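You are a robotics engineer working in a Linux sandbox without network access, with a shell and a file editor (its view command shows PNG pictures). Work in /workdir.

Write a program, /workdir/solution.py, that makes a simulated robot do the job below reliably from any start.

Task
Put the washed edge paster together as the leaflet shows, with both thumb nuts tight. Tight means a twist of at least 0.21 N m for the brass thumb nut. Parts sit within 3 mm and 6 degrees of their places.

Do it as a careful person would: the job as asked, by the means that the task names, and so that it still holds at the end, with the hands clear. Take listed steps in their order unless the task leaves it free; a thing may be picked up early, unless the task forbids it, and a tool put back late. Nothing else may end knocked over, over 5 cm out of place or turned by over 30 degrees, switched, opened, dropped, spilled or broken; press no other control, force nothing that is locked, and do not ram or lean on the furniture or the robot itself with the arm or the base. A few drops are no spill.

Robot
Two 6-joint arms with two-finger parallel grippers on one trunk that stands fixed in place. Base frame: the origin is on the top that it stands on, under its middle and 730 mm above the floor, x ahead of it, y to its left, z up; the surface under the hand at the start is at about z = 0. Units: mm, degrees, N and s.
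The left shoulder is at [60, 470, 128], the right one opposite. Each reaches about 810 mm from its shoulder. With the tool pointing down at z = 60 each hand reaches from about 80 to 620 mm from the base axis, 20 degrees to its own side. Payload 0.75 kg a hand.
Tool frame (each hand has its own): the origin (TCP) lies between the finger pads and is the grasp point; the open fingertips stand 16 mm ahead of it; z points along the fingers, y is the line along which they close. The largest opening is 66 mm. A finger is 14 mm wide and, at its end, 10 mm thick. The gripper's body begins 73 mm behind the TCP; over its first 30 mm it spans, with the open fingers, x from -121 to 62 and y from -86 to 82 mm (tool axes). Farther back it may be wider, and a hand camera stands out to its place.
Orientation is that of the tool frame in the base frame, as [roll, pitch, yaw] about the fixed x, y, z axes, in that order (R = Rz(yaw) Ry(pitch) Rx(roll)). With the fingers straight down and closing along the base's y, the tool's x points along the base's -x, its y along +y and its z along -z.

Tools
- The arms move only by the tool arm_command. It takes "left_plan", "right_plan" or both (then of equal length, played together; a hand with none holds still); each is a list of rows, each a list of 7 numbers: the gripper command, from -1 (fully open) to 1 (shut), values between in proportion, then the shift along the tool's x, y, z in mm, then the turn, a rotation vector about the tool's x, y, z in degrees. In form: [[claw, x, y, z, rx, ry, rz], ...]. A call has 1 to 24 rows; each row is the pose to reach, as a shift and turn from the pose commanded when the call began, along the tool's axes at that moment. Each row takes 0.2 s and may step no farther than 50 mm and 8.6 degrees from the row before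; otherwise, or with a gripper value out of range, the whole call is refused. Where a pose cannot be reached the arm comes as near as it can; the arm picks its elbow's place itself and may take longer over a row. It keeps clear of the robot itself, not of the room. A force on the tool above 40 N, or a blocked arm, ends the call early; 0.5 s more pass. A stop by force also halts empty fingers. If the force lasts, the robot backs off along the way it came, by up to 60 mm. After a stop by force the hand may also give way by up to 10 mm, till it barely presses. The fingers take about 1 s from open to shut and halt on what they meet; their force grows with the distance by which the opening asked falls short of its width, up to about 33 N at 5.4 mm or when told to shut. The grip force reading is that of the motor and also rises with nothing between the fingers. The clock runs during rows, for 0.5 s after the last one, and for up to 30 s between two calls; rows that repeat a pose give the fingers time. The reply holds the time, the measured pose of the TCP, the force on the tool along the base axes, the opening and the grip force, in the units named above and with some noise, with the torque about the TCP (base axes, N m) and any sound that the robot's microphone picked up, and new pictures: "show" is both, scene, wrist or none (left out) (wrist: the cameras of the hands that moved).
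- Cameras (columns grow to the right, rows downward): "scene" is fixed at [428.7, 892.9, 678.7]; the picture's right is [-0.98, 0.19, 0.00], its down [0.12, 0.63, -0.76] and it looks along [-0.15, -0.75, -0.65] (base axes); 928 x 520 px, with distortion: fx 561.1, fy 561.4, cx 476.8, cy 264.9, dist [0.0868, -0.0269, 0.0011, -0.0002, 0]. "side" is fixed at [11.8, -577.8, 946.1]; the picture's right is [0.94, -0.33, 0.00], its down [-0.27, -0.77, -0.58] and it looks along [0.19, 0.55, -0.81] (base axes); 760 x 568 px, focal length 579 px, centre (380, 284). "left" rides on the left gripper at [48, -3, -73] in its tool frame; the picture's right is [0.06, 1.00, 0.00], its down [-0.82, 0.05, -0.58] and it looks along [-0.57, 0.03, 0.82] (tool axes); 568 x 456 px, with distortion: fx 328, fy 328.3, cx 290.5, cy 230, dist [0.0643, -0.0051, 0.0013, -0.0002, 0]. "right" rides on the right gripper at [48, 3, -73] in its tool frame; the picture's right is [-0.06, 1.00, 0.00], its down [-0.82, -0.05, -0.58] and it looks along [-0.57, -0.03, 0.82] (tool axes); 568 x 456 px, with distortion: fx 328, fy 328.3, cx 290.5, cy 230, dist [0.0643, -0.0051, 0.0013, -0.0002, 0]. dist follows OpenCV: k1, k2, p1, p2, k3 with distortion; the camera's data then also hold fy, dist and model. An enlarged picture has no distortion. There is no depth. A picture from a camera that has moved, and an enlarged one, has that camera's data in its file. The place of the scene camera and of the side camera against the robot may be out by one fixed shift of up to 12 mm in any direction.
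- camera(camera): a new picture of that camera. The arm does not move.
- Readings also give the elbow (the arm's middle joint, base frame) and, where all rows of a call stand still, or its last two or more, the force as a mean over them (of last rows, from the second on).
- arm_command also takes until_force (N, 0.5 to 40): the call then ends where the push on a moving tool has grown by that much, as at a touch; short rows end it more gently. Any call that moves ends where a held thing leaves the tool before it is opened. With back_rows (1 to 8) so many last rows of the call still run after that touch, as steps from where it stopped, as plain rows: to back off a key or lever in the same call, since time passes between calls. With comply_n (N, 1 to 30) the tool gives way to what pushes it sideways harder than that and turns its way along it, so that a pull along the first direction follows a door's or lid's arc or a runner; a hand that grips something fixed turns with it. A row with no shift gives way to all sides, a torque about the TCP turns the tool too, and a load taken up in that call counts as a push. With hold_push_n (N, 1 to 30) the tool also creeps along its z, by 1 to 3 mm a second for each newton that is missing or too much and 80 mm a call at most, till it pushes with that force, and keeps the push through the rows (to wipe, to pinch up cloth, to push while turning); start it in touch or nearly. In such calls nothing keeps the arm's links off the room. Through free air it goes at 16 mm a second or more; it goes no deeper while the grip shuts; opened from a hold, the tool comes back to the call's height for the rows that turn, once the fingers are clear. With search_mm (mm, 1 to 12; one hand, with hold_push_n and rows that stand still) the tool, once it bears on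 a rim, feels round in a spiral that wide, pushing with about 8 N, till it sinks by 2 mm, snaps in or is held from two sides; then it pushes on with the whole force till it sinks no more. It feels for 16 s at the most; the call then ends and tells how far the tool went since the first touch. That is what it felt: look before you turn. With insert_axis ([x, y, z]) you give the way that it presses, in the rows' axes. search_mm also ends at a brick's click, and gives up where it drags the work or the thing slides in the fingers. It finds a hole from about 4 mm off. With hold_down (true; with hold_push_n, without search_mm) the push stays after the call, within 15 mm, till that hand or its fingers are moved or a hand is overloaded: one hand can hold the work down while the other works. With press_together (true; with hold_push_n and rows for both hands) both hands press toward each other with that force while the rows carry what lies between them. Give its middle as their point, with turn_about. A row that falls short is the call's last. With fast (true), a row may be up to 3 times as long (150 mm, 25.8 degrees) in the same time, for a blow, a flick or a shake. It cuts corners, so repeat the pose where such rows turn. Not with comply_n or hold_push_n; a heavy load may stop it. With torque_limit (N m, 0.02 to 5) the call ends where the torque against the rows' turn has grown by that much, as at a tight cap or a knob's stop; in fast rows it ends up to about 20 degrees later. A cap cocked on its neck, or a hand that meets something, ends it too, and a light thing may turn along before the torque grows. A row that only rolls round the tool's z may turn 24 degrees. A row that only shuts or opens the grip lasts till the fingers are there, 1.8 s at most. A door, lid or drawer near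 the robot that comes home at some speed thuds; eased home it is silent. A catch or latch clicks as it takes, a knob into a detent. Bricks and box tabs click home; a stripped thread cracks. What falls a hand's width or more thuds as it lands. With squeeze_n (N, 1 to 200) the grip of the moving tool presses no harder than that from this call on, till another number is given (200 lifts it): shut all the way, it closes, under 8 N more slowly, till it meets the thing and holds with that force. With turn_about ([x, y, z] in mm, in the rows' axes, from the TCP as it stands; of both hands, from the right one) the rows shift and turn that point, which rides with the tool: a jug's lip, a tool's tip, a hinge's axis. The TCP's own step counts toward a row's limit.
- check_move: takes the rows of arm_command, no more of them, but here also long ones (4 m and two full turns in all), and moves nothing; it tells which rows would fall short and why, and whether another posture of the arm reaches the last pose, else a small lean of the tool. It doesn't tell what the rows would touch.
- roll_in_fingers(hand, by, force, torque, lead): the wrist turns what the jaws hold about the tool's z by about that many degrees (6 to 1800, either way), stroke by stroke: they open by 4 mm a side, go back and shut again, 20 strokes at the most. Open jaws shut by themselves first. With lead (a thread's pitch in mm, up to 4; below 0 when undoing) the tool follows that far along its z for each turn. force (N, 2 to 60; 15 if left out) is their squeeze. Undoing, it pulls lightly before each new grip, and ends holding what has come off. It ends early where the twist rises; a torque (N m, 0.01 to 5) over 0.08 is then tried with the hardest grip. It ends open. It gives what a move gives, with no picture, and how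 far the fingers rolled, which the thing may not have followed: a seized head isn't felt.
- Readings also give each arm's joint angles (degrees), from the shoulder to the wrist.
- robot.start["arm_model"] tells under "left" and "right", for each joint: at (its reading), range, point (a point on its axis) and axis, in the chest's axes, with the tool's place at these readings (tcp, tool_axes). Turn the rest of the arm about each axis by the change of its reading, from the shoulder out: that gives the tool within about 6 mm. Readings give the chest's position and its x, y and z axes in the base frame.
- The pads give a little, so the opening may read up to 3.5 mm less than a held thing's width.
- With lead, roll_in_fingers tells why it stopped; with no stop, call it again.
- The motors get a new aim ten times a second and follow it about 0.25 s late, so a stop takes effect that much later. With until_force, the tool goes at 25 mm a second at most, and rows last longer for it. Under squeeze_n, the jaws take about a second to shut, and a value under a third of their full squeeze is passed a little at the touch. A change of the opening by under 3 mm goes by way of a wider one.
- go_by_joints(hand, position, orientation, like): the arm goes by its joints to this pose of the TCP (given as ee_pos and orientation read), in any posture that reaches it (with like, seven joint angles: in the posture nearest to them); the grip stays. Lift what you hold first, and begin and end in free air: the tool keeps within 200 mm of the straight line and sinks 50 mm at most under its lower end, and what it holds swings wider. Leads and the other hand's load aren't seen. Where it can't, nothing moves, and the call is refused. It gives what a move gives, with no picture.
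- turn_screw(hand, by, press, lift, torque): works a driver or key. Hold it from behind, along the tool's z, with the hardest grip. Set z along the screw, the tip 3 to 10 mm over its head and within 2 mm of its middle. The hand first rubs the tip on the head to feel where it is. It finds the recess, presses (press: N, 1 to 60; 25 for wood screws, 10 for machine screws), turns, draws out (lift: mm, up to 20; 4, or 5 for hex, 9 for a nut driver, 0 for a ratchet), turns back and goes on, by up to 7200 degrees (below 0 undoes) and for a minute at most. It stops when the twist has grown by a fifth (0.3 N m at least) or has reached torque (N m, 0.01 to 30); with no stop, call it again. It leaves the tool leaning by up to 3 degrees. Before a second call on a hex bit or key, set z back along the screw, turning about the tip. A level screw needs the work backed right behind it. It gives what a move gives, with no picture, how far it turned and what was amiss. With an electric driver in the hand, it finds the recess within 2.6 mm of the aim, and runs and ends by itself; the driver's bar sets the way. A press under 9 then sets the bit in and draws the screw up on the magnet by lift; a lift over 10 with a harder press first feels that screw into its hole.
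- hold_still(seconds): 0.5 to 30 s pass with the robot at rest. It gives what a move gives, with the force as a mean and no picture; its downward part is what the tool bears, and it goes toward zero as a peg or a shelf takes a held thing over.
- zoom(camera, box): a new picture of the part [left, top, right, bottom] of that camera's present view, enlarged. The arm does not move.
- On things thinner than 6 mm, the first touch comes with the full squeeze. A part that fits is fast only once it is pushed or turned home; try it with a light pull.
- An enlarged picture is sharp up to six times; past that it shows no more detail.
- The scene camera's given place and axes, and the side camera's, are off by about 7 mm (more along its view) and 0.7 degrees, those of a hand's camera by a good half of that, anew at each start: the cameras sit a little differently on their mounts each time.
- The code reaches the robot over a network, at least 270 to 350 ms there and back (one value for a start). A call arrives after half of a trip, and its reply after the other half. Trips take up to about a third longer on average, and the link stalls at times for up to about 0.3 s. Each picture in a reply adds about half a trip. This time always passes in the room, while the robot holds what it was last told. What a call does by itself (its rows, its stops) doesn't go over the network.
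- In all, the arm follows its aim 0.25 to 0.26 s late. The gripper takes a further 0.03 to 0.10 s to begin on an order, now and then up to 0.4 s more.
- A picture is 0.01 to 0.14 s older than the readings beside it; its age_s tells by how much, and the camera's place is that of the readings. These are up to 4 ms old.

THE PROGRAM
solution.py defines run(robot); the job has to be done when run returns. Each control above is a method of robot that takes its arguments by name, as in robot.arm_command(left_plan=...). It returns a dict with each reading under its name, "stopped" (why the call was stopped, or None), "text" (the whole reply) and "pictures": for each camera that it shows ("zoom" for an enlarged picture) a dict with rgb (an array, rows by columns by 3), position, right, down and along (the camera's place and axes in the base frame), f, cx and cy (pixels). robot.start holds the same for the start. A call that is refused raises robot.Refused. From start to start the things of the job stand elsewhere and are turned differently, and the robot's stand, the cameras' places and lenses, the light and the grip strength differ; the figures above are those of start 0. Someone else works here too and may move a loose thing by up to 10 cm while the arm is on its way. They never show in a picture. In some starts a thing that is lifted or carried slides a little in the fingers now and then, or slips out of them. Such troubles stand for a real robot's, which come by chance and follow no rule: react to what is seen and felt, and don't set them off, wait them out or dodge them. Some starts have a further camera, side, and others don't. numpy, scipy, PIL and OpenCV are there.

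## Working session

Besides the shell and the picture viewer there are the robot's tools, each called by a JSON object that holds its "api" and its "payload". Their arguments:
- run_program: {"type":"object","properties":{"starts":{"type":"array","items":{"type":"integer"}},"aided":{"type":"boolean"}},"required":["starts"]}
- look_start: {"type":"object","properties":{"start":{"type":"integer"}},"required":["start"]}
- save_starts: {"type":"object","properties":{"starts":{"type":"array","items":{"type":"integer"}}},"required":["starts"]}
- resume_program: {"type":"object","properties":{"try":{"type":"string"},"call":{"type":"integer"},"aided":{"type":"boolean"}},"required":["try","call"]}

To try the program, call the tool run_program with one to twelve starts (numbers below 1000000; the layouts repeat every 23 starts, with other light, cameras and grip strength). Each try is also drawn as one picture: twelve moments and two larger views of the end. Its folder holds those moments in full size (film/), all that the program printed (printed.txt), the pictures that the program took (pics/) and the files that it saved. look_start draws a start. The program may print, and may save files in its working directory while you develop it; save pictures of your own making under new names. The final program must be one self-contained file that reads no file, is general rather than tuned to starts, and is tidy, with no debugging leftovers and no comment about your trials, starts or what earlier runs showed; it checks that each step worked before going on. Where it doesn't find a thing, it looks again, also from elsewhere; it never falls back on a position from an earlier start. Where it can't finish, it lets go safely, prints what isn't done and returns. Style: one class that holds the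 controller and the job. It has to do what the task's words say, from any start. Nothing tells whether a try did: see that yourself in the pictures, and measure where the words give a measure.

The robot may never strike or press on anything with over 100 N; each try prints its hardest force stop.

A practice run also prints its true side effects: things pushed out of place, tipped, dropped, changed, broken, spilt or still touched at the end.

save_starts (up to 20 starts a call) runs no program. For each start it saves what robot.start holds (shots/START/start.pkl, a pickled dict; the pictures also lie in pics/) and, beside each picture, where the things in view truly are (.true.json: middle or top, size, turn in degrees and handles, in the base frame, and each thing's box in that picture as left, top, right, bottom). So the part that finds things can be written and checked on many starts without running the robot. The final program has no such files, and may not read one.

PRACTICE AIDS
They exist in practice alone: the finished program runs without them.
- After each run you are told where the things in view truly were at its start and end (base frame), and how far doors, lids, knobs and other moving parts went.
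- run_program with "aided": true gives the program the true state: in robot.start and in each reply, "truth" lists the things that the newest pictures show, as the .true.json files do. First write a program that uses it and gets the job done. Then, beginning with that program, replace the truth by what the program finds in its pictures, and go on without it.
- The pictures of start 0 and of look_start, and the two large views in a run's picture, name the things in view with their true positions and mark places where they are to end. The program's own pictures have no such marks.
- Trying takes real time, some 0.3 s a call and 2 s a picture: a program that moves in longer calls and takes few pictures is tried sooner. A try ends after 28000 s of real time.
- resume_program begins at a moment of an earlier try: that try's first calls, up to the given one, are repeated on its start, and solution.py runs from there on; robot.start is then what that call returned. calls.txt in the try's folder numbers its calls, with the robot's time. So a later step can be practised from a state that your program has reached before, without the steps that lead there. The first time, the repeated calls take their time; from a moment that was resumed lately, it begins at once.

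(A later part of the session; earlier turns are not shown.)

```bash
cd /workdir; cat src/e_plan.py src/f_find.py
```

```text
# ---------------------------------------------------------------- planning

WIDE_OPEN, NUT_OPENING = 66, 42
CRUISE_HEIGHT = 140.0


def raised(pose, height):
    return shift(z=height) @ pose


def lowest_point(shape, pose):
    return (shape.corners @ pose[2, :3]).min() + pose[2, 3]


def highest_point(shape, pose):
    return (shape.corners @ pose[2, :3]).max() + pose[2, 3]


def gap_to(obstacles, shape, pose, far=30.0):
    return min([gap_between(shape, pose, *obstacle, far) for obstacle in obstacles], default=far)


def own_gap(arm, joints, shape, pose):
    """The gap between a shape that this arm carries and its own upper arm."""
    return gap_between(shape, pose, UPPER_ARM, link_poses(arm.shoulder, joints + arm.zeros)[1])


def ways_to_hold(kind, pose):
    """The grasps that come from above and keep off the table: their indices, their twins' and the tool's poses."""
    tools = pose @ kind.twins[:, None] @ kind.grasps
    tilts = np.degrees(np.arccos(np.clip(-tools[..., 2, 2], -1, 1)))
    twins, grasps = np.nonzero((tilts < 67) & (np.abs(tools[..., 2, 1]) < 0.45))
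    tools = tools[twins, grasps]
    floor = np.array([lowest_point(hand_shape(approach_opening(kind, grasp)), tool)
                      for grasp, tool in zip(grasps, tools)])
    costs = (tilts[twins, grasps] / 30) ** 2 + (tools[:, 2, 1] / 0.2) ** 2 + np.exp(-floor / 1.0) + (
        0.5 * kind.costs[grasps])
    keep = floor > 0.3
    return Record(grasps=grasps[keep], twins=twins[keep], tools=tools[keep], costs=costs[keep])


def approach_opening(kind, grasp):
    return int(np.clip(kind.widths[grasp] + 14, 26, WIDE_OPEN))


def release_opening(kind, grasp):
    return int(max(kind.widths[grasp] + 5, 18))


def reach_costs(arm, tools, stroke):
    """The strain of holding the tool there and of lifting it straight up by stroke."""
    return (strain(arm, joints_for(arm, tools)) + strain(arm, joints_for(arm, shift(z=stroke) @ tools))) / 2


def room_cost(arm, tool, opening, obstacles, least):
    """A cost for coming down on this tool pose near the obstacles; infinite where the gap falls under least."""
    hand, gap = hand_shape(opening), 30.0
    for height in (0, 12, 30, 60, 100):
        joints = lean_into_reach(arm, raised(tool, height))
        if joints is None:
            return np.inf
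        pose = tool_at(arm, joints)
        gap = min(gap, gap_to(obstacles, hand, pose, 15.0), own_gap(arm, joints, hand, pose) - 15)
        if gap < least:
            return np.inf
    return 1.5 * np.exp(-(gap - least) / 3)


def make_stop(arm, kind, pose, obstacles, stroke=10.0, seat=False):
    """A place where an arm may take or leave a part, with the cost of each way to hold it there."""
    ways = ways_to_hold(kind, pose)
    return Record(arm=arm, kind=kind, pose=pose, obstacles=obstacles, seat=seat, ways=ways, known={}, stroke=stroke,
                  bounds=ways.costs + reach_costs(arm, ways.tools, stroke))


def best_way(stop, grasp):
    """The least cost of this grasp at the stop, and the pose of the part (one of its twins) that goes with it."""
    if grasp not in stop.known:
        kind, best = stop.kind, (np.inf, None)
        opening = (release_opening if stop.seat else approach_opening)(kind, grasp)
        rows = np.flatnonzero(stop.ways.grasps == grasp)
        if gap_between(hand_shape(release_opening(kind, grasp)), kind.grasps[grasp], kind.shape, np.eye(4)) > 0.8:
            for row in rows[np.argsort(stop.bounds[rows])]:
                if stop.bounds[row] >= best[0]:
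                    break
                cost = stop.bounds[row] + room_cost(stop.arm, stop.ways.tools[row], opening, stop.obstacles,
                                                    0.7 if stop.seat else 2.0)
                if cost < best[0]:
                    best = cost, stop.pose @ kind.twins[stop.ways.twins[row]]
        stop.known[grasp] = best
    return stop.known[grasp]


def least_bounds(stop):
    bounds = np.full(len(stop.kind.grasps), np.inf)
    np.minimum.at(bounds, stop.ways.grasps, stop.bounds)
    return bounds


def best_move(source, target):
    """The best grasp to take a part from one stop to another with the same arm, or None."""
    bounds, best = least_bounds(source) + least_bounds(target), None
    for grasp in np.argsort(bounds):
        if bounds[grasp] >= (best.cost if best else np.inf):
            break
        take_cost, take = best_way(source, grasp)
        leave_cost, leave = best_way(target, grasp) if take is not None else (np.inf, None)
        if take_cost + leave_cost < (best.cost if best else np.inf):
            best = Record(arm=source.arm, grasp=grasp, take=take, leave=leave, cost=take_cost + leave_cost,
                          source=source, target=target)
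    return best


def grasp_costs(stop):
    return np.array([best_way(stop, grasp)[0] if np.isfinite(bound) else np.inf
                     for grasp, bound in enumerate(least_bounds(stop))])


def free_spots(kind, obstacles):
    """Places on the table between the arms where the part may be put down."""
    spots = np.array([(x, y, 0.0) for x in range(70, 520, 30) for y in range(-330, 331, 30)])
    room = np.full(len(spots), 60.0)
    for shape, pose in obstacles:
        for height in (3, 20):
            room = np.minimum(room, -depth_inside(shape, carry(inv(pose), spots + height * Z)))
    return spots[room > min(np.sort(kind.shape.high - kind.shape.low)[1] / 2 + 15, 50)]


def righting_rests(kind, pose):
    """The ways to lie on the table, one move from this pose, that are the fewest further moves from upright."""
    holds = [set(ways_to_hold(kind, rest).grasps) for rest in kind.rests]
    here, level = set(ways_to_hold(kind, pose).grasps), [0]
    for _ in kind.rests:
        near = [kind.rests[k] for k in level if len(holds[k] & here) > 1]
        if near:
            return near
        level = [k for k, hold in enumerate(holds) if any(len(hold & holds[j]) > 1 for j in level)]
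    return []


def relay_moves(sources, targets, obstacles, rests):
    """The first move of the best way by a stop on the table, for a change of hand or of the side that is up.

    Without targets, the best move to any stop with one of these rests."""
    kind = sources[0].kind
    first, last = ([grasp_costs(stop) for stop in stops] for stops in (sources, targets))
    spots, options = free_spots(kind, obstacles), []
    places = np.array([shift(*spot) @ turn(Z, yaw) for spot in spots for yaw in range(0, 360, 20)])
    for rest in rests:
        rest = shift(*-carry(rest, kind.centre) * (1, 1, 0)) @ rest
        ways = ways_to_hold(kind, rest)
        totals = np.full((2, len(places)), np.inf)
        for total, stops, costs in zip(totals, (sources, targets), (first, last)):
            for stop, cost in zip(stops, costs):
                there = cost[ways.grasps] + ways.costs
                rows = [row for row in np.argsort(there)[:40] if np.isfinite(there[row])]
                if rows:
                    reach = reach_costs(stop.arm, places[:, None] @ ways.tools[rows], 10.0)
                    np.minimum(total, (there[rows] + reach).min(axis=1), out=total)
        bounds = (totals.sum(axis=0) if targets else totals[0]) + carry(rest, kind.centre)[2] / 40
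        options += [(bounds[i], places[i] @ rest) for i in np.argsort(bounds)[:600] if np.isfinite(bounds[i])]
    best, tried = None, 0
    for bound, pose in sorted(options, key=lambda option: option[0]):
        if best and (bound >= best.cost or tried > 12):
            break
        gap = gap_to(obstacles, kind.shape, pose)
        if gap < 14:
            continue
        tried += 1
        stops = [make_stop(source.arm, kind, pose, obstacles) for source in sources]
        there = cheapest(best_move(source, stop) for source, stop in zip(sources, stops))
        onward = there
        if there and targets:
            onward = cheapest(best_move(stop, target) for stop, target in zip(stops, targets))
        if onward:
            there.cost += onward.cost + 2 * np.exp(-(gap - 14) / 6)
            best = cheapest([best, there])
    return best


def cheapest(moves):
    return min((move for move in moves if move), key=lambda move: move.cost, default=None)


def between(start, end, step=6.0):
    count = int(np.abs(end - start).max() / step) + 1
    return [start + (end - start) * (k + 1) / count for k in range(count)]


def paced(arm, path, pace):
    """The path cut into rows of at most pace mm and 7.5 degrees, starting and ending gently."""
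    tools = [tool_pose(arm.drawn_shoulder, joints) for joints in path]
    steps = np.array([to_step(inv(a) @ b) for a, b in zip(tools, tools[1:])])
    lengths = np.maximum(np.linalg.norm(steps[:, :3], axis=1) / pace, np.linalg.norm(steps[:, 3:], axis=1) / 7.5)
    lengths[0] = max(lengths[0], 0.5)
    along = np.r_[0, np.cumsum(lengths + 1e-6)]
    speeds = np.ones(int(along[-1]) + (3 if along[-1] > 3 else 1))
    if along[-1] > 3:
        speeds[[0, 1, -2, -1]] = 0.3, 0.7, 0.7, 0.3
    marks = np.cumsum(speeds) * along[-1] / speeds.sum()
    return np.transpose([np.interp(marks, along, column) for column in path.T])


def carried_shapes(arm, joints):
    tool = tool_at(arm, joints)
    shapes = [(hand_shape(round(arm.opening)), tool)]
    return shapes + [(arm.load.kind.shape, tool @ arm.load.in_hand)] if arm.load else shapes


def underside(arm, joints):
    return min(lowest_point(*carried) for carried in carried_shapes(arm, joints))


def climb(arm, joints, height):
    """A path straight up from these joints until the hand and its load are all above this height."""
    path, tool = [joints], tool_at(arm, joints)
    for rise in np.arange(10.0, 400.0, 10.0):
        if underside(arm, path[-1]) >= height:
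            break
        higher = lean_into_reach(arm, raised(tool, rise))
        if higher is None:
            break
        path.append(higher)
    return path


def path_gap(arm, path, obstacles):
    return min(min(gap_to(obstacles, *carried), own_gap(arm, joints, *carried), underside(arm, joints) - 90)
               for joints in path for carried in carried_shapes(arm, joints))


def find_route(arm, goal, obstacles):
    """A path of joint angles to the goal: up, across above everything on the table, and down."""
    routes = []
    for height, tuck in ((0, 0), (CRUISE_HEIGHT, 0), (180, 0), (180, 0.4), (230, 0.8)):
        up, down = climb(arm, arm.reading, height), climb(arm, goal, height)[::-1]
        corners = [up[-1]] + [end + tuck * (TUCKED - end) * (0, 1, 1, 1, 1, 0) for end in (up[-1], down[0])] + [down[0]]
        across = [joints for start, end in zip(corners, corners[1:]) if np.any(start != end)
                  for joints in between(start, end)]
        gap = path_gap(arm, [up[-1]] + across, obstacles)
        routes.append((gap, up[1:] + across + down[1:]))
        if gap >= (16 if height else 28):
            return routes[-1][1]
    gap, route = max(routes, key=lambda option: option[0])
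    if gap < 4:
        raise RuntimeError(f"the {arm.hand} hand finds no free way")
    return route


TUCKED = np.array([0.0, -20.0, 100.0, 0.0, 90.0, 0.0])


def looking_postures(arm, targets, distances, slants):
    """All postures on a grid that put a target in the free, upper middle of the hand's picture, and their tools."""
    tools = np.array([turn(Z, bearing) @ turn(Y, slant) @ shift(z=distance) @ DOWN @ turn(Z, roll) @ turn(X, -14)
                      for distance, slant in itertools.product(distances, slants)
                      for bearing in range(0, 360 if slant else 1, 30) for roll in range(0, 360, 30)]) @ inv(arm.mount)
    tools = np.concatenate([shift(*target) @ tools for target in targets])
    joints = joints_for(arm, tools)
    keep = (strain(arm, joints) < 0.9) & (joints[:, 2] > 38) & (tools[:, 2, 2] < -0.5) & (tools[:, 2, 3] > 175)
    return joints[keep], tools[keep]


def first_free(arm, postures, obstacles):
    """The first of these postures in which the open hand is well clear of everything, or None."""
    hand, obstacles = hand_shape(WIDE_OPEN), obstacles + [(BACK_OF_TABLE, np.eye(4))]
    for joints in postures:
        tool = tool_at(arm, joints)
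        if gap_to(obstacles, hand, tool) > 25 and own_gap(arm, joints, hand, tool) > 25:
            return joints
    return None


def sight(arm, cameras, places):
    """How well, from 0 to 1, the hand's camera shows each place from each of these poses."""
    fingers = cv2.dilate(outline_mask(arm.lens, finger_shape(WIDE_OPEN), inv(arm.mount)), np.ones((31, 31)))
    seen = np.float32((places - cameras[:, None, :3, 3]) @ cameras[:, :3, :3])
    pixels = project(arm.lens, seen)
    return (in_picture(arm.lens, pixels, 15) & (sample(fingers, pixels) == 0)) * np.minimum(
        460 / np.linalg.norm(seen, axis=2), 1) ** 4


def next_view(arm, places, wanted, distance, obstacles):
    """The posture that shows most of what is still wanted at the places, or None if little is to be gained."""
    rng = np.random.default_rng(0)
    places, wanted = places[wanted > 0.2], wanted[wanted > 0.2]
    if not len(places):
        return None
    postures, tools = looking_postures(arm, rng.permutation(places)[:25], (distance,), (0, 22))
    if not len(postures):
        return None
    gain = np.minimum(sight(arm, tools @ arm.mount, places), wanted).sum(axis=1)
    merit = gain / (1 + strain(arm, postures) / 2 + np.abs(postures - arm.reading).max(axis=1) / 400)
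    return first_free(arm, [postures[k] for k in np.argsort(-merit)[:200] if gain[k] > 4], obstacles)


TABLE = np.array([(x, y, 15.0) for x in range(0, 601, 30) for y in range(-630, 631, 30)])


# ---------------------------------------------------------------- finding things

def place_shot(shot):
    """Work out, by what is known of the arm now, from where a picture was taken."""
    shot.tool = tool_at(shot.arm, shot.joints)
    shot.camera, shot.fingers = shot.tool @ shot.arm.mount, (finger_shape(shot.opening), shot.tool, 1.0)
    return shot


def find_mount(views, drawn):
    """How a camera truly sits on its hand, by where it sees the open fingertips."""
    fits, spread = [], spread_of((3.5, 3.5, 5), 0.3, drawn)
    for across, down, along in itertools.product((0, -6, 6), (0, -6, 6), (0, -9, 9)):
        guess = shift(*drawn[:3, :3] @ (across, down, along))
        fits.append(fit_shape([(view, drawn, []) for view in views], OPEN_TIPS, guess, spread))
        if fits[-1].support > 0.88:
            break
    best = max(fits, key=lambda fit: fit.support)
    print(f"fingers: {best.support:.2f}", to_step(best.pose).round(1))
    return inv(best.pose) @ drawn if best.support > 0.5 else drawn


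def edge_field(view, blur):
    """The direction of the edges near each pixel, as a doubled angle."""
    slope_x, slope_y = slopes_of(view)
    field = cv2.merge([(slope_x ** 2 - slope_y ** 2).sum(axis=2), 2 * (slope_x * slope_y).sum(axis=2)])
    field /= (slope_x ** 2 + slope_y ** 2).sum(axis=2, keepdims=True) + 0.025 ** 2
    return cv2.GaussianBlur(field, (0, 0), blur) * max(1.0, blur / 1.5)


def covered_pixels(shot, screens):
    mask = np.zeros(shot.view.size[::-1], np.uint8)
    for shape, pose, *_ in screens:
        mask |= outline_mask(shot.view, shape, inv(shot.camera) @ pose)
    return cv2.dilate(mask, np.ones((5, 5))) > 0


def make_clues(shot, kind, tolerance, screens):
    """What a picture tells about where a thing of this kind may be."""
    view = shot.view
    scale = view.focal[0] / shot.camera[2, 3]
    blur, width = max(1.5, tolerance * scale), min(np.sort(kind.shape.high - kind.shape.low)[1], 60)
    free, tint = ~covered_pixels(shot, [shot.fingers] + screens), colour_mask(view, kind.colour)

    def square(millimetres):
        return np.ones((int(millimetres * scale) | 1,) * 2)

    if kind.colour in GREYS:
        blobs = (np.linalg.norm(edge_field(view, 1.0), axis=2) > 0.4) & (cv2.erode(tint * free, square(6)) > 0.3)
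        blobs = cv2.erode(cv2.morphologyEx(np.uint8(blobs), cv2.MORPH_CLOSE, square(1.2 * width)), square(width / 2))
    else:
        blobs = cv2.morphologyEx(np.uint8((tint > 0.5) & free), cv2.MORPH_CLOSE, square(width))
        blobs = cv2.morphologyEx(blobs, cv2.MORPH_OPEN, square(7))
    return Record(view=view, back=inv(shot.camera), blur=blur, blobs=blobs, free=free,
                  field=np.dstack([edge_field(view, blur), free]).astype(np.float32),
                  tint=cv2.GaussianBlur(tint, (0, 0), blur / 2))


def seed_groups(clues, height, spacing, most):
    """Groups of places at this height where most pictures show a blob, each with the pictures that show it best."""
    grid = np.stack(np.meshgrid(np.arange(-40, 680, spacing), np.arange(-650, 650, spacing), [height]), -1)[:, :, 0]
    sights, votes = np.zeros((2, len(clues)) + grid.shape[:2], np.float32)
    for clue, sight, vote in zip(clues, sights, votes):
        seen = carry(clue.back, grid)
        pixels = project(clue.view, seen).round().astype(int)
        inside = in_picture(clue.view, pixels) & (np.linalg.norm(seen, axis=-1) < 650)
        columns, rows = pixels[inside].T
        sight[inside] = clue.free[rows, columns] * (400 / np.linalg.norm(seen[inside], axis=1)) ** 2
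        vote[inside] = sight[inside] * clue.blobs[rows, columns]
    count, labels = cv2.connectedComponents((votes.sum(axis=0) > 0.5 * sights.sum(axis=0) + 0.1).astype(np.uint8))
    for label in range(1, count):
        group = labels == label
        worth = votes[:, group].sum(axis=1)
        if group.sum() > 3:
            yield grid[group], [clues[k] for k in np.argsort(-worth)[:most] if worth[k] > 0]


def match_places(clue, kind, pose, offsets):
    """How well the picture shows the kind in this pose, shifted by each offset, and how much of it is in view."""
    edges = visible_edges(clue.view, kind.shape, clue.back @ pose, most=60, whole=True)
    if len(edges.index) < 10:
        return np.zeros((2, len(offsets)))
    seen = np.float32(carry(clue.back @ pose, edges.point)) + np.float32(offsets @ clue.back[:3, :3].T)[:, None]
    pixels = project(clue.view, seen)
    field = sample(clue.field, pixels)
    x, y = edges.normal.T
    own = edges.colour == kind.colour
    inner, beyond = (sample(clue.tint, pixels + k * clue.blur * edges.normal) for k in (-1.3, 1.3))
    score = np.minimum(field[..., 0] * (x * x - y * y) + field[..., 1] * 2 * x * y, 1.0) * (1 - 0.7 * own * (1 - inner))
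    if kind.colour not in GREYS:
        score = np.where(own & edges.outer, (score + inner) / 2 - beyond, score)
    shown = in_picture(clue.view, pixels) * field[..., 2]
    return np.array([(score * shown).mean(axis=1), shown.mean(axis=1)])


def pictures_for(kind):
    """How many pictures it takes to show all of a thing."""
    return max(3, int(kind.shape.radius / 28))


def propose(shots, kind, rests, screens):
    """Rough poses, the likeliest first, in which a thing of this kind may lie in the pictures."""
    tolerance = max(2.0, kind.shape.radius / 22)
    clues, proposals = [make_clues(shot, kind, tolerance, screens) for shot in shots], []
    for rest in rests:
        mark = carry(rest, kind.mark)
        alike = (np.abs(rest[2, :3] @ kind.twins[:, :3, :3] - rest[2, :3]).max(axis=1) < 0.01).sum()
        yaws = np.arange(*(kind.yaws or (0, 360 / alike)), np.degrees(2 * tolerance / kind.shape.radius))
        for places, best_clues in seed_groups(clues, mark[2], 1.6 * tolerance, pictures_for(kind)):
            middle, best = places.mean(axis=0), Record(score=0.2)
            for yaw in yaws:
                pose = shift(*middle) @ turn(Z, yaw) @ shift(*-mark) @ rest
                total, shown = sum(match_places(clue, kind, pose, places - middle) for clue in best_clues)
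                score = total / (shown + 0.3)
                if score.max() > best.score:
                    best = Record(score=score.max(), pose=shift(*places[np.argmax(score)] - middle) @ pose)
            if best.score > 0.2:
                proposals.append(best)
    return sorted(proposals, key=lambda proposal: -proposal.score)


def resting_spread(kind, pose, millimetres, degrees, lift):
    """The spread of a thing that lies on the table. A roller may also rest on something, up to about lift higher."""
    level = inv(pose) @ shift(*carry(pose, kind.centre))
    if kind.round_about is X:
        level = level @ turn(Z, yaw_of(pose))
        return spread_of((millimetres, millimetres, lift), (0.1, lift / 2, degrees), level)
    return spread_of((millimetres, millimetres, 0.7), (0.4, 0.4, degrees), level)


def confirm(shots, kind, pose, screens):
    """Fit a proposal to the pictures that show it best."""
    views = [(shot.view, shot.camera, [shot.fingers] + screens) for shot in shots]
    worth = []
    for view, camera, blocking in views:
        back = inv(camera)
        edges = visible_edges(view, kind.shape, back @ pose, [(s, back @ p, m) for s, p, m in blocking[:1]], 2000)
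        worth.append(edges.outer.sum() / np.linalg.norm(camera[:3, 3] - pose[:3, 3]) ** 2)
    size = max(2.5, kind.shape.radius / 30)
    spread = resting_spread(kind, pose, size, np.degrees(1.3 * size / kind.shape.radius), 8.0)
    fit = fit_shape([views[k] for k in np.argsort(worth)[::-1][:pictures_for(kind)]], kind.shape, pose, spread, most=250)
    fit.quality = (fit.support + fit.outer_support) / 2 * min(1.0, fit.count / 150) ** 0.5
    return fit


def centre_leaflet(shots, pose, screens):
    """The borders of the leaflet's panels look like its ends. Slide it along its length to where the paper is."""
    along = np.arange(-600, 601, 5.0)
    foot = np.array([[(x, y, z) for x in along] for y, z in ((-94, 7), (-88, 18), (-80, 33))])
    paper, shown = np.zeros((2, len(along)))
    for shot in shots:
        seen = carry(inv(shot.camera) @ pose, foot)
        pixels = project(shot.view, seen)
        free = in_picture(shot.view, pixels) * (seen[..., 2] > 50) * (
            sample(np.uint8(covered_pixels(shot, [shot.fingers] + screens)), pixels) == 0)
        paper += (free * sample(colour_mask(shot.view, "paper"), pixels)).sum(axis=0)
        shown += free.sum(axis=0)
    length = np.ones(int(np.ptp(LEAFLET.shape.corners[:, 0]) / 5) + 1)
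    cover = np.convolve((paper - 0.35 * shown) / (shown + 2), length, "same") - np.abs(along) / 1000
    return pose @ shift(along[np.argmax(cover)])


def find_kind(shots, kind, screens, thorough):
    """The best fit of a thing of this kind in the pictures, or None. Unless thorough, a clear upright one will do."""
    fits, behind = [], [screen for screen in screens if screen[0] is not CRADLE.shape]
    for rests in (kind.rests[:1], kind.rests[1:]):
        if rests and (thorough or not fits or fits[0].quality < 0.6):
            fits += [confirm(shots, kind, proposal.pose, screens)
                     for proposal in propose(shots, kind, rests, behind)[:3 + len(rests)]]
            fits.sort(key=lambda fit: -fit.quality)
    if fits and kind is LEAFLET:
        fits = [confirm(shots, kind, centre_leaflet(shots, fits[0].pose, screens), screens)]
    print(f"  {kind.name}:", *(f"{fit.quality:.2f}@{fit.pose[:3, 3].round()}" for fit in fits[:3]))
    return fits[0] if fits and fits[0].quality > (0.55 if kind.colour in GREYS else 0.42) else None
```

```bash
cd /workdir; sed -n 1,400p src/g_job.py
```

```text
# ---------------------------------------------------------------- the robot and its job

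class EdgePasterJob:
    def __init__(self, robot):
        self.robot = robot
        self.troubles = (RuntimeError, robot.Refused)
        self.arms = [make_arm(hand, robot.start) for hand in ("left", "right")]
        self.frame = None
        self.things = []
        self.lost_at = None
        self.frame_in_doubt = False

    # ------------------------------------------------------------ moving

    def note(self, reply):
        for arm in self.arms:
            arm.reading = read_joints(reply, arm.hand, arm.drawn_shoulder)
            arm.opening = max(reply[arm.hand + "_opening"], 0.0)
        return reply

    def resume(self, arm, reply):
        """After a call that moved the arm by itself, take its aim to be where it stands."""
        sag = gravity_sag(arm.reading)
        measured = "commanded pose is now the measured one" in reply["text"]
        arm.intent, arm.aim = arm.reading, arm.reading - (0 if measured else sag)
        arm.leaning, arm.adrift = np.sign(sag) * measured, True

    def anchor(self, arm):
        """Rows tell only changes of the aim. In free air, tell the arm the aim itself, and bend a straight elbow."""
        bend = (40 - arm.reading[2]) / (TUCKED[2] - arm.reading[2]) if arm.reading[2] < LOWEST[2] else 0.0
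        joints = arm.reading + bend * (TUCKED - arm.reading) * (0, 1, 1, 0, 1, 0)
        aim = joints - gravity_sag(joints)
        tool = tool_pose(arm.drawn_shoulder, aim)
        try:
            self.note(self.robot.go_by_joints(
                hand=arm.hand, position=tool[:3, 3].tolist(), like=np.insert(aim * JOINT_SIGNS[arm.hand], 2, 0).tolist(),
                orientation=Rotation.from_matrix(tool[:3, :3]).as_euler("xyz", degrees=True).tolist()))
        except self.robot.Refused as refusal:
            print(refusal)
            return
        arm.aim, arm.leaning, arm.adrift = aim, np.zeros(6), False

    def send(self, arm, aims):
        """Play these joint aims, one a row."""
        for first in range(0, len(aims), 22):
            back, batch = inv(tool_pose(arm.drawn_shoulder, arm.aim)), aims[first:first + 22]
            rows = [[arm.claw] + to_step(back @ tool_pose(arm.drawn_shoulder, aim)).tolist() for aim in batch]
            reply = self.note(self.robot.arm_command(**{arm.hand + "_plan": rows}, show="none"))
            if reply["stopped"]:
                self.resume(arm, reply)
                raise RuntimeError(f"the {arm.hand} hand was stopped: {reply['stopped']}")
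            arm.aim = batch[-1]

    def follow(self, arm, path, pace=30.0, touching=False):
        """Lead the joints along a path, at most pace mm a row, aiming past it by their sag and friction.

        In free air the path starts from the readings. In touch it starts from what was last intended, so that
        the arm keeps pressing."""
        start = farthest = arm.intent if touching else arm.reading
        lead, aims = arm.aim + gravity_sag(start) - start, [arm.aim]
        trust = np.where(np.abs(path[-1] - start) > JOINT_PLAY, 0.0 if touching else 0.6, 0.0)
        for joints in path:
            ahead = joints - farthest
            turns = (np.abs(ahead) > JOINT_PLAY) & (ahead * arm.leaning <= 0)
            arm.leaning = np.where(turns, np.sign(ahead), arm.leaning)
            farthest = np.where(ahead * arm.leaning > 0, joints, farthest)
            slack = np.where(turns, 1.0, trust) * (arm.leaning * friction_lag(joints) - lead)
            if len(aims) == 1 and np.any(turns):
                aims.append(arm.aim + 0.8 * slack)
            lead, trust = lead + slack, 0.0
            aims.append(joints - gravity_sag(joints) + lead)
        arm.intent = path[-1]
        self.send(arm, paced(arm, np.array(aims), pace))

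    def relax(self, arm):
        """Stop pressing, so that the hand does not spring away when it lets go."""
        self.send(arm, paced(arm, np.array([arm.aim, arm.reading - gravity_sag(arm.reading)]), 8.0))
        arm.intent, arm.leaning = arm.reading, np.zeros(6)

    def glide(self, arm, tool, pace=12.0, touching=False):
        """Move the tool in a straight line."""
        start = tool_at(arm, arm.intent if touching else arm.reading)
        step = to_step(inv(start) @ tool)
        count = int(max(np.linalg.norm(step[:3]) / 8, np.linalg.norm(step[3:]) / 6)) + 1
        path = [lean_into_reach(arm, start @ from_step(step * (k + 1) / count)) for k in range(count)]
        if any(joints is None for joints in path):
            raise RuntimeError(f"the {arm.hand} hand cannot reach there")
        self.follow(arm, path, pace, touching)

    def ease(self, arm, tool, point=FINGERTIP * Z):
        """Make a last small correction."""
        goal = fine_step(arm, tool, point)
        if goal is None:
            raise RuntimeError(f"the {arm.hand} hand cannot reach there")
        self.follow(arm, [goal], 6.0)

    def travel(self, arm, goal):
        if goal is None:
            raise RuntimeError(f"the {arm.hand} hand cannot reach there")
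        if arm.adrift and underside(arm, arm.reading) > 130:
            self.anchor(arm)
        self.follow(arm, find_route(arm, goal, self.obstacles(arm.load)))

    def set_jaws(self, arm, opening):
        arm.claw = float(np.clip(1 - 2 * opening / WIDE_OPEN, -1, 1))
        self.note(self.robot.arm_command(**{arm.hand + "_plan": [[arm.claw] + [0] * 6]}, show="none"))

    def open_wide(self, arm):
        if not arm.load and (arm.claw > -1 or arm.opening < WIDE_OPEN - 2):
            self.set_jaws(arm, WIDE_OPEN)

    def rise(self, arm):
        """Go straight up, above everything on the table."""
        path = climb(arm, arm.reading, CRUISE_HEIGHT)[1:]
        if path:
            self.follow(arm, path, 12.0)

    def park(self, arm):
        if np.abs(arm.reading - TUCKED).max() > 5:
            self.travel(arm, TUCKED)

    def take_turn(self, arm):
        for other in self.arms:
            if other is not arm:
                self.park(other)

    def obstacles(self, *but):
        things = [(thing.kind.shape, thing.pose) for thing in self.things if not any(thing is other for other in but)]
        if not self.known(LEAFLET):
            things.append((BACK_OF_TABLE, np.eye(4)))
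        return things + [(MAST, np.eye(4))] + [(PEDESTAL, arm.shoulder) for arm in self.arms]

    # ------------------------------------------------------------ looking

    def known(self, kind):
        return [thing for thing in self.things if thing.kind is kind]

    def screens(self, *but):
        return [(shape, pose, 0.7) for shape, pose in self.obstacles(*but) if shape is not BACK_OF_TABLE]

    def look(self, arm):
        view = make_view(self.robot.camera(camera=arm.hand)["pictures"][arm.hand])
        joints = solve_joints(arm.drawn_shoulder, view.pose @ inv(arm.drawn_mount))
        shot = place_shot(Record(view=view, arm=arm, joints=joints, opening=round(arm.opening)))
        if arm.load:
            arm.load.pose = shot.tool @ arm.load.in_hand
        return shot

    def look_around(self, arm, places, shots, need, distance):
        """Add pictures, one at a time, until the places have been seen that well."""
        for _ in range(6):
            wanted = np.full(len(places), need)
            for shot in shots:
                shown = sight(shot.arm, shot.camera[None], places)[0]
                for thing in self.known(FRAME) + self.known(LEAFLET):
                    back = inv(thing.pose)
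                    shown *= ~hidden_by(thing.kind.shape, carry(back, shot.camera[:3, 3]), carry(back, places + 5 * Z))
                wanted -= shown
            goal = next_view(arm, places, wanted, distance, self.obstacles())
            if goal is None:
                return
            self.take_turn(arm)
            self.open_wide(arm)
            self.travel(arm, goal)
            shots.append(self.look(arm))
            yield shots[-1]

    def look_over(self, places, shots, need, distance):
        """Let each arm look at the places on its side."""
        for arm in sorted(self.arms, key=lambda arm: -np.abs(arm.reading - TUCKED).max()):
            reach = np.linalg.norm(places[:, :2] - arm.shoulder[:2, 3], axis=1)
            own = (places[:, 1] * np.sign(arm.shoulder[1, 3]) >= 0) & (reach > 120) & (reach < 680)
            if own.any():
                list(self.look_around(arm, places[own], shots, need, distance))

    def fit(self, shot, thing, spread, guess=None):
        return fit_shape([(shot.view, shot.camera, [shot.fingers] + self.screens(thing))], thing.kind.shape,
                         thing.pose if guess is None else guess, spread)

    def refit(self, shot, thing, narrow, wide, guess=None):
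        """Fit a thing that has most likely stayed within the narrow spread, but may have slipped within the wide."""
        stayed = self.fit(shot, thing, narrow, guess)
        slipped = self.fit(shot, thing, wide, guess)
        return slipped if slipped.support > stayed.support + 0.12 else stayed

    def find_frame(self, arm, shots):
        """Look around until a picture shows the frame, and take its rough pose from that."""
        middle = TABLE[np.linalg.norm(TABLE[:, :2] - (290, 0), axis=1) < 230]
        for shot in self.look_around(arm, middle, [], 2.0, 410):
            shots.append(shot)
            guesses = [proposal.pose @ half for proposal in propose([shot], FRAME, FRAME.rests, [])[:2]
                       for half in HALF_TURNS]
            fits = [fit_shape([(shot.view, shot.camera, [shot.fingers])], FRAME.shape, guess,
                              spread_of((5, 5, 12), 3.0)) for guess in guesses]
            best = max(fits, key=lambda fit: fit.support, default=None)
            print("frame:", [round(fit.support, 2) for fit in fits])
            if best and best.support > 0.58 and best.count > 200:
                ray = best.pose[:3, 3] - shot.camera[:3, 3]
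                return shift(*best.pose[:3, 3] - ray * best.pose[2, 3] / ray[2]) @ turn(Z, yaw_of(best.pose))
        return None

    def circle_frame(self, arm):
        """Pictures of the frame from six postures that differ as much as may be."""
        self.take_turn(arm)
        self.open_wide(arm)
        postures = looking_postures(arm, [self.frame.pose[:3, 3] + 30 * Z], (290, 340), (0, 15, 32))[0]
        chosen, apart, shots = [], 1000 - strain(arm, postures), []
        for _ in range(6):
            joints = first_free(arm, postures[np.argsort(-apart)], self.obstacles())
            if joints is None:
                raise RuntimeError(f"the {arm.hand} hand cannot get a look at the frame")
            chosen.append(joints)
            apart = np.minimum(apart, np.linalg.norm((postures - joints) * (1, 1, 1, 1, 1, 0.3), axis=1))
        while chosen:
            self.travel(arm, chosen.pop(int(np.argmin([np.abs(goal - arm.reading).max() for goal in chosen]))))
            shots.append(self.look(arm))
        return shots

    def calibrate(self, arm, shots, sightings):
        """Learn how the camera sits on the hand from the fingertips, and how the arm truly stands from the frame."""
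        arm.mount = find_mount([shot.view for shot in shots], arm.drawn_mount)
        before = len(sightings)
        self.frame.pose, covariance = fit_errors(self.arms, sightings, self.frame.pose)
        for shot in shots:
            effects = error_effects(self.arms, arm, shot.joints, self.frame.pose)
            spread = root_of(effects @ covariance @ effects.T + np.diag([2] * 3 + [0.2] * 3))
            fit = self.fit(place_shot(shot), self.frame, spread)
            print(f"{arm.hand} calibration: {fit.support:.2f}", to_step(inv(self.frame.pose) @ fit.pose).round(1))
            if fit.support > 0.5:
                sightings.append((arm, shot.joints, inv(shot.camera) @ fit.pose, fit.covariance))
                self.frame.pose, covariance = fit_errors(self.arms, sightings, self.frame.pose)
        print(f"{arm.hand} errors {np.linalg.norm(arm.errors):.1f}", self.frame.pose[:2, 3], yaw_of(self.frame.pose))
        return len(sightings) - before >= 4 and np.linalg.norm(arm.errors) < 8

    def survey(self):
        """Find the frame, calibrate both arms on it, and find everything else."""
        for first in self.arms * 2:
            shots, sightings, self.things = [], [], []
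            pose = self.find_frame(first, shots)
            if pose is None:
                continue
            self.frame = make_thing(FRAME, pose)
            self.things.append(self.frame)
            for arm in sorted(self.arms, key=lambda arm: arm is not first):
                shots += self.circle_frame(arm)
                if not self.calibrate(arm, shots[-6:], sightings):
                    break
            else:
                shots = [place_shot(shot) for shot in shots]
                for need in (1.0, 2.0, 3.0):
                    self.look_over(TABLE, shots, need, 410)
                    if self.take_stock(shots, STOCK, need > 1):
                        break
                return True
            for arm in self.arms:
                with_errors(arm, 0 * arm.errors)
        raise RuntimeError("the frame was not found")

    def take_stock(self, shots, stock, thorough):
        """Find in the pictures what is missing of the stock. Tells whether all of it is known now."""
        for kind, count in stock:
            while len(self.known(kind)) < count:
                fit = find_kind(shots, kind, self.screens(), thorough or kind is NUT)
                if fit is None:
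                    break
                self.things.append(make_thing(kind, fit.pose))
        return all(len(self.known(kind)) >= count for kind, count in stock)

    def forget(self, thing):
        self.things = [other for other in self.things if other is not thing]
        self.lost_at = thing.pose[:2, 3]

    def search(self, kind):
        """Look for what is missing of a kind, in ever wider circles round where it was last known to be."""
        shots, stock = [], [entry for entry in STOCK if entry[0] is kind]
        distances = np.linalg.norm(TABLE[:, :2] - (0 if self.lost_at is None else self.lost_at), axis=1)
        for radius, need, distance in ((130, 1.5, 300), (280, 1.5, 380), (2000, 1.0, 410), (2000, 2.5, 340)):
            self.look_over(TABLE[distances < radius], shots, need, distance)
            if shots and self.take_stock(shots, stock, True):
                return

    def find_moved_frame(self):
        """Look from above for the frame, which is not where it was."""
        parts, shots = [thing for thing in self.things if thing.seat], []
        for need in (1.5, 3.0):
            self.look_over(TABLE[np.linalg.norm(TABLE[:, :2] - self.frame.pose[:2, 3], axis=1) < 200], shots, need, 380)
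            others = self.screens(self.frame, *parts)
            fits = []
            for pose in [self.frame.pose] + [proposal.pose for proposal in propose(shots, FRAME, FRAME.rests, others)[:3]]:
                mounted = [(part.kind.shape, pose @ inv(self.frame.pose) @ part.pose, 2.0) for part in parts]
                fits.append(confirm(shots, FRAME, pose, others + mounted))
            best = max(fits, key=lambda fit: fit.quality)
            print("  frame again:", [round(fit.quality, 2) for fit in fits], to_step(inv(self.frame.pose) @ best.pose).round(1))
            if best.quality > 0.55:
                self.move_frame(flattened(best.pose))
                return
        raise RuntimeError("the frame was not found again")

    def move_frame(self, pose):
        change, self.frame.pose = pose @ inv(self.frame.pose), pose
        for thing in self.things:
            if thing.seat:
                thing.pose = change @ thing.pose

    def refit_frame(self, shot):
        """Update the frame's pose, and that of the parts in it, from a close picture."""
        flat = flattened(self.frame.pose)
        fit = self.refit(shot, self.frame, spread_of(0.5, (0.1, 0.1, 0.2)), spread_of((5, 5, 0.7), (0.2, 0.2, 2.5)), flat)
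        print(f"  frame: {fit.support:.2f} of {fit.count}", to_step(inv(flat) @ fit.pose).round(1))
        if fit.count < 40:
            return
        if fit.support < 0.42:
            self.frame_in_doubt = True
            raise RuntimeError("the frame is not where it was")
        self.move_frame(fit.pose)

    def refit_loose(self, shot, thing):
        """Update the pose of a part that lies about where it is thought to."""
        fit = self.fit(shot, thing, resting_spread(thing.kind, thing.pose, 4, min(6, 300 / thing.kind.shape.radius), 2))
        print(f"  {thing.kind.name}: {fit.support:.2f} of {fit.count}", to_step(inv(thing.pose) @ fit.pose).round(1))
        if fit.support < 0.45:
            return False
        thing.pose = fit.pose
        return True

    def refit_load(self, shot, arm):
        """Update how the part sits between the fingers."""
        thing = arm.load
        pads = inv(thing.in_hand) @ shift(PAD_MIDDLE, 0, FINGERTIP - 4)
        fit = self.refit(shot, thing, spread_of((1.0, 0.4, 0.5), (0.5, 2.0, 0.5), pads),
                         spread_of((5, 0.5, 4), (1, 10, 1), pads))
        print(f"  held {thing.kind.name}: {fit.support:.2f} of {fit.count}",
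              to_step(inv(shot.tool) @ fit.pose @ inv(thing.in_hand)).round(1), arm.opening)
        if not self.holds(arm, thing) or fit.support < 0.3:
            raise RuntimeError(f"the {thing.kind.name} is not in the fingers as it should be")
        thing.pose, thing.in_hand = fit.pose, inv(shot.tool) @ fit.pose

    # ------------------------------------------------------------ handling parts

    def stops_for(self, thing, seat, entry):
        kind, obstacles = thing.kind, self.obstacles(thing)
        place, stroke = self.frame.pose @ shift(*seat), entry - seat[2] + 6
        return ([make_stop(arm, kind, thing.pose, obstacles) for arm in self.arms],
                [make_stop(arm, kind, place, obstacles, stroke, True) for arm in self.arms])

    def plan_move(self, things, seats, entry):
        """Pair the loose parts with the free seats. Gives a part, its seat and the next move that brings it nearer."""
        pairs = {}
        for (i, thing), (j, seat) in itertools.product(enumerate(things), enumerate(seats)):
            sources, targets = self.stops_for(thing, seat, entry)
            move = cheapest(best_move(source, target) for source, target in zip(sources, targets))
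            pairs[i, j] = Record(thing=thing, seat=seat, sources=sources, targets=targets, move=move,
                                 cost=min(move.cost, 12.0) if move else 12.0)
        pair = pairs[min(pairs, key=lambda key: 1.01 * pairs[key].cost + sum(
            other.cost for (i, j), other in pairs.items() if i != key[0] and j != key[1]))]
        kind, obstacles, move = pair.thing.kind, self.obstacles(pair.thing), pair.move
        if pair.cost > 5:
            relay = relay_moves(pair.sources, pair.targets, obstacles, kind.rests)
            if relay and (move is None or relay.cost + 3 < move.cost):
                move = relay
        move = move or relay_moves(pair.sources, [], obstacles, righting_rests(kind, pair.thing.pose))
        if move is None:
            self.forget(pair.thing)
            raise RuntimeError(f"no hand can take the {kind.name} to its place")
        print(f"{kind.name}: {move.arm.hand} hand, cost {move.cost:.1f}, to the {'frame' if move.target.seat else 'table'}")
        return pair.thing, pair.seat, move

    def holds(self, arm, thing):
        return -4.5 < arm.opening - thing.kind.widths[thing.grasp] < 2.5

    def grip(self, arm, thing, opening):
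        """Come down on a part from just above it, and shut the fingers on it."""
        grasp = thing.kind.grasps[thing.grasp]
        tool = thing.pose @ grasp
        self.set_jaws(arm, opening)
        for height in (max(tool_at(arm, arm.reading)[2, 3] - tool[2, 3] - 12, 12), 6, 2):
            self.glide(arm, raised(tool, height))
        self.ease(arm, raised(tool, 0.4))
        print("  at the part", to_step(inv(tool) @ tool_at(arm, arm.reading)).round(1))
        self.set_jaws(arm, 0)
        print(f"  closed to {arm.opening:.1f} on {thing.kind.widths[thing.grasp]}")
        if not self.holds(arm, thing):
            self.set_jaws(arm, opening)
            self.forget(thing)
            raise RuntimeError(f"the fingers missed the {thing.kind.name}")
        miss = to_step(inv(tool_at(arm, arm.reading)) @ tool) * (1, 0, 1, 0, 1, 0)
        thing.in_hand, arm.load = from_step(miss) @ inv(grasp), thing

    def pick(self, thing, move):
        arm, kind = move.arm, thing.kind
        thing.pose, thing.grasp = move.take, move.grasp
        tool = thing.pose @ kind.grasps[move.grasp]
        rise = highest_point(kind.shape, thing.pose) + 25 - lowest_point(hand_shape(WIDE_OPEN), tool)
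        self.take_turn(arm)
        self.open_wide(arm)
        self.travel(arm, lean_into_reach(arm, raised(tool, rise)))
        if not self.refit_loose(self.look(arm), thing):
            self.forget(thing)
```

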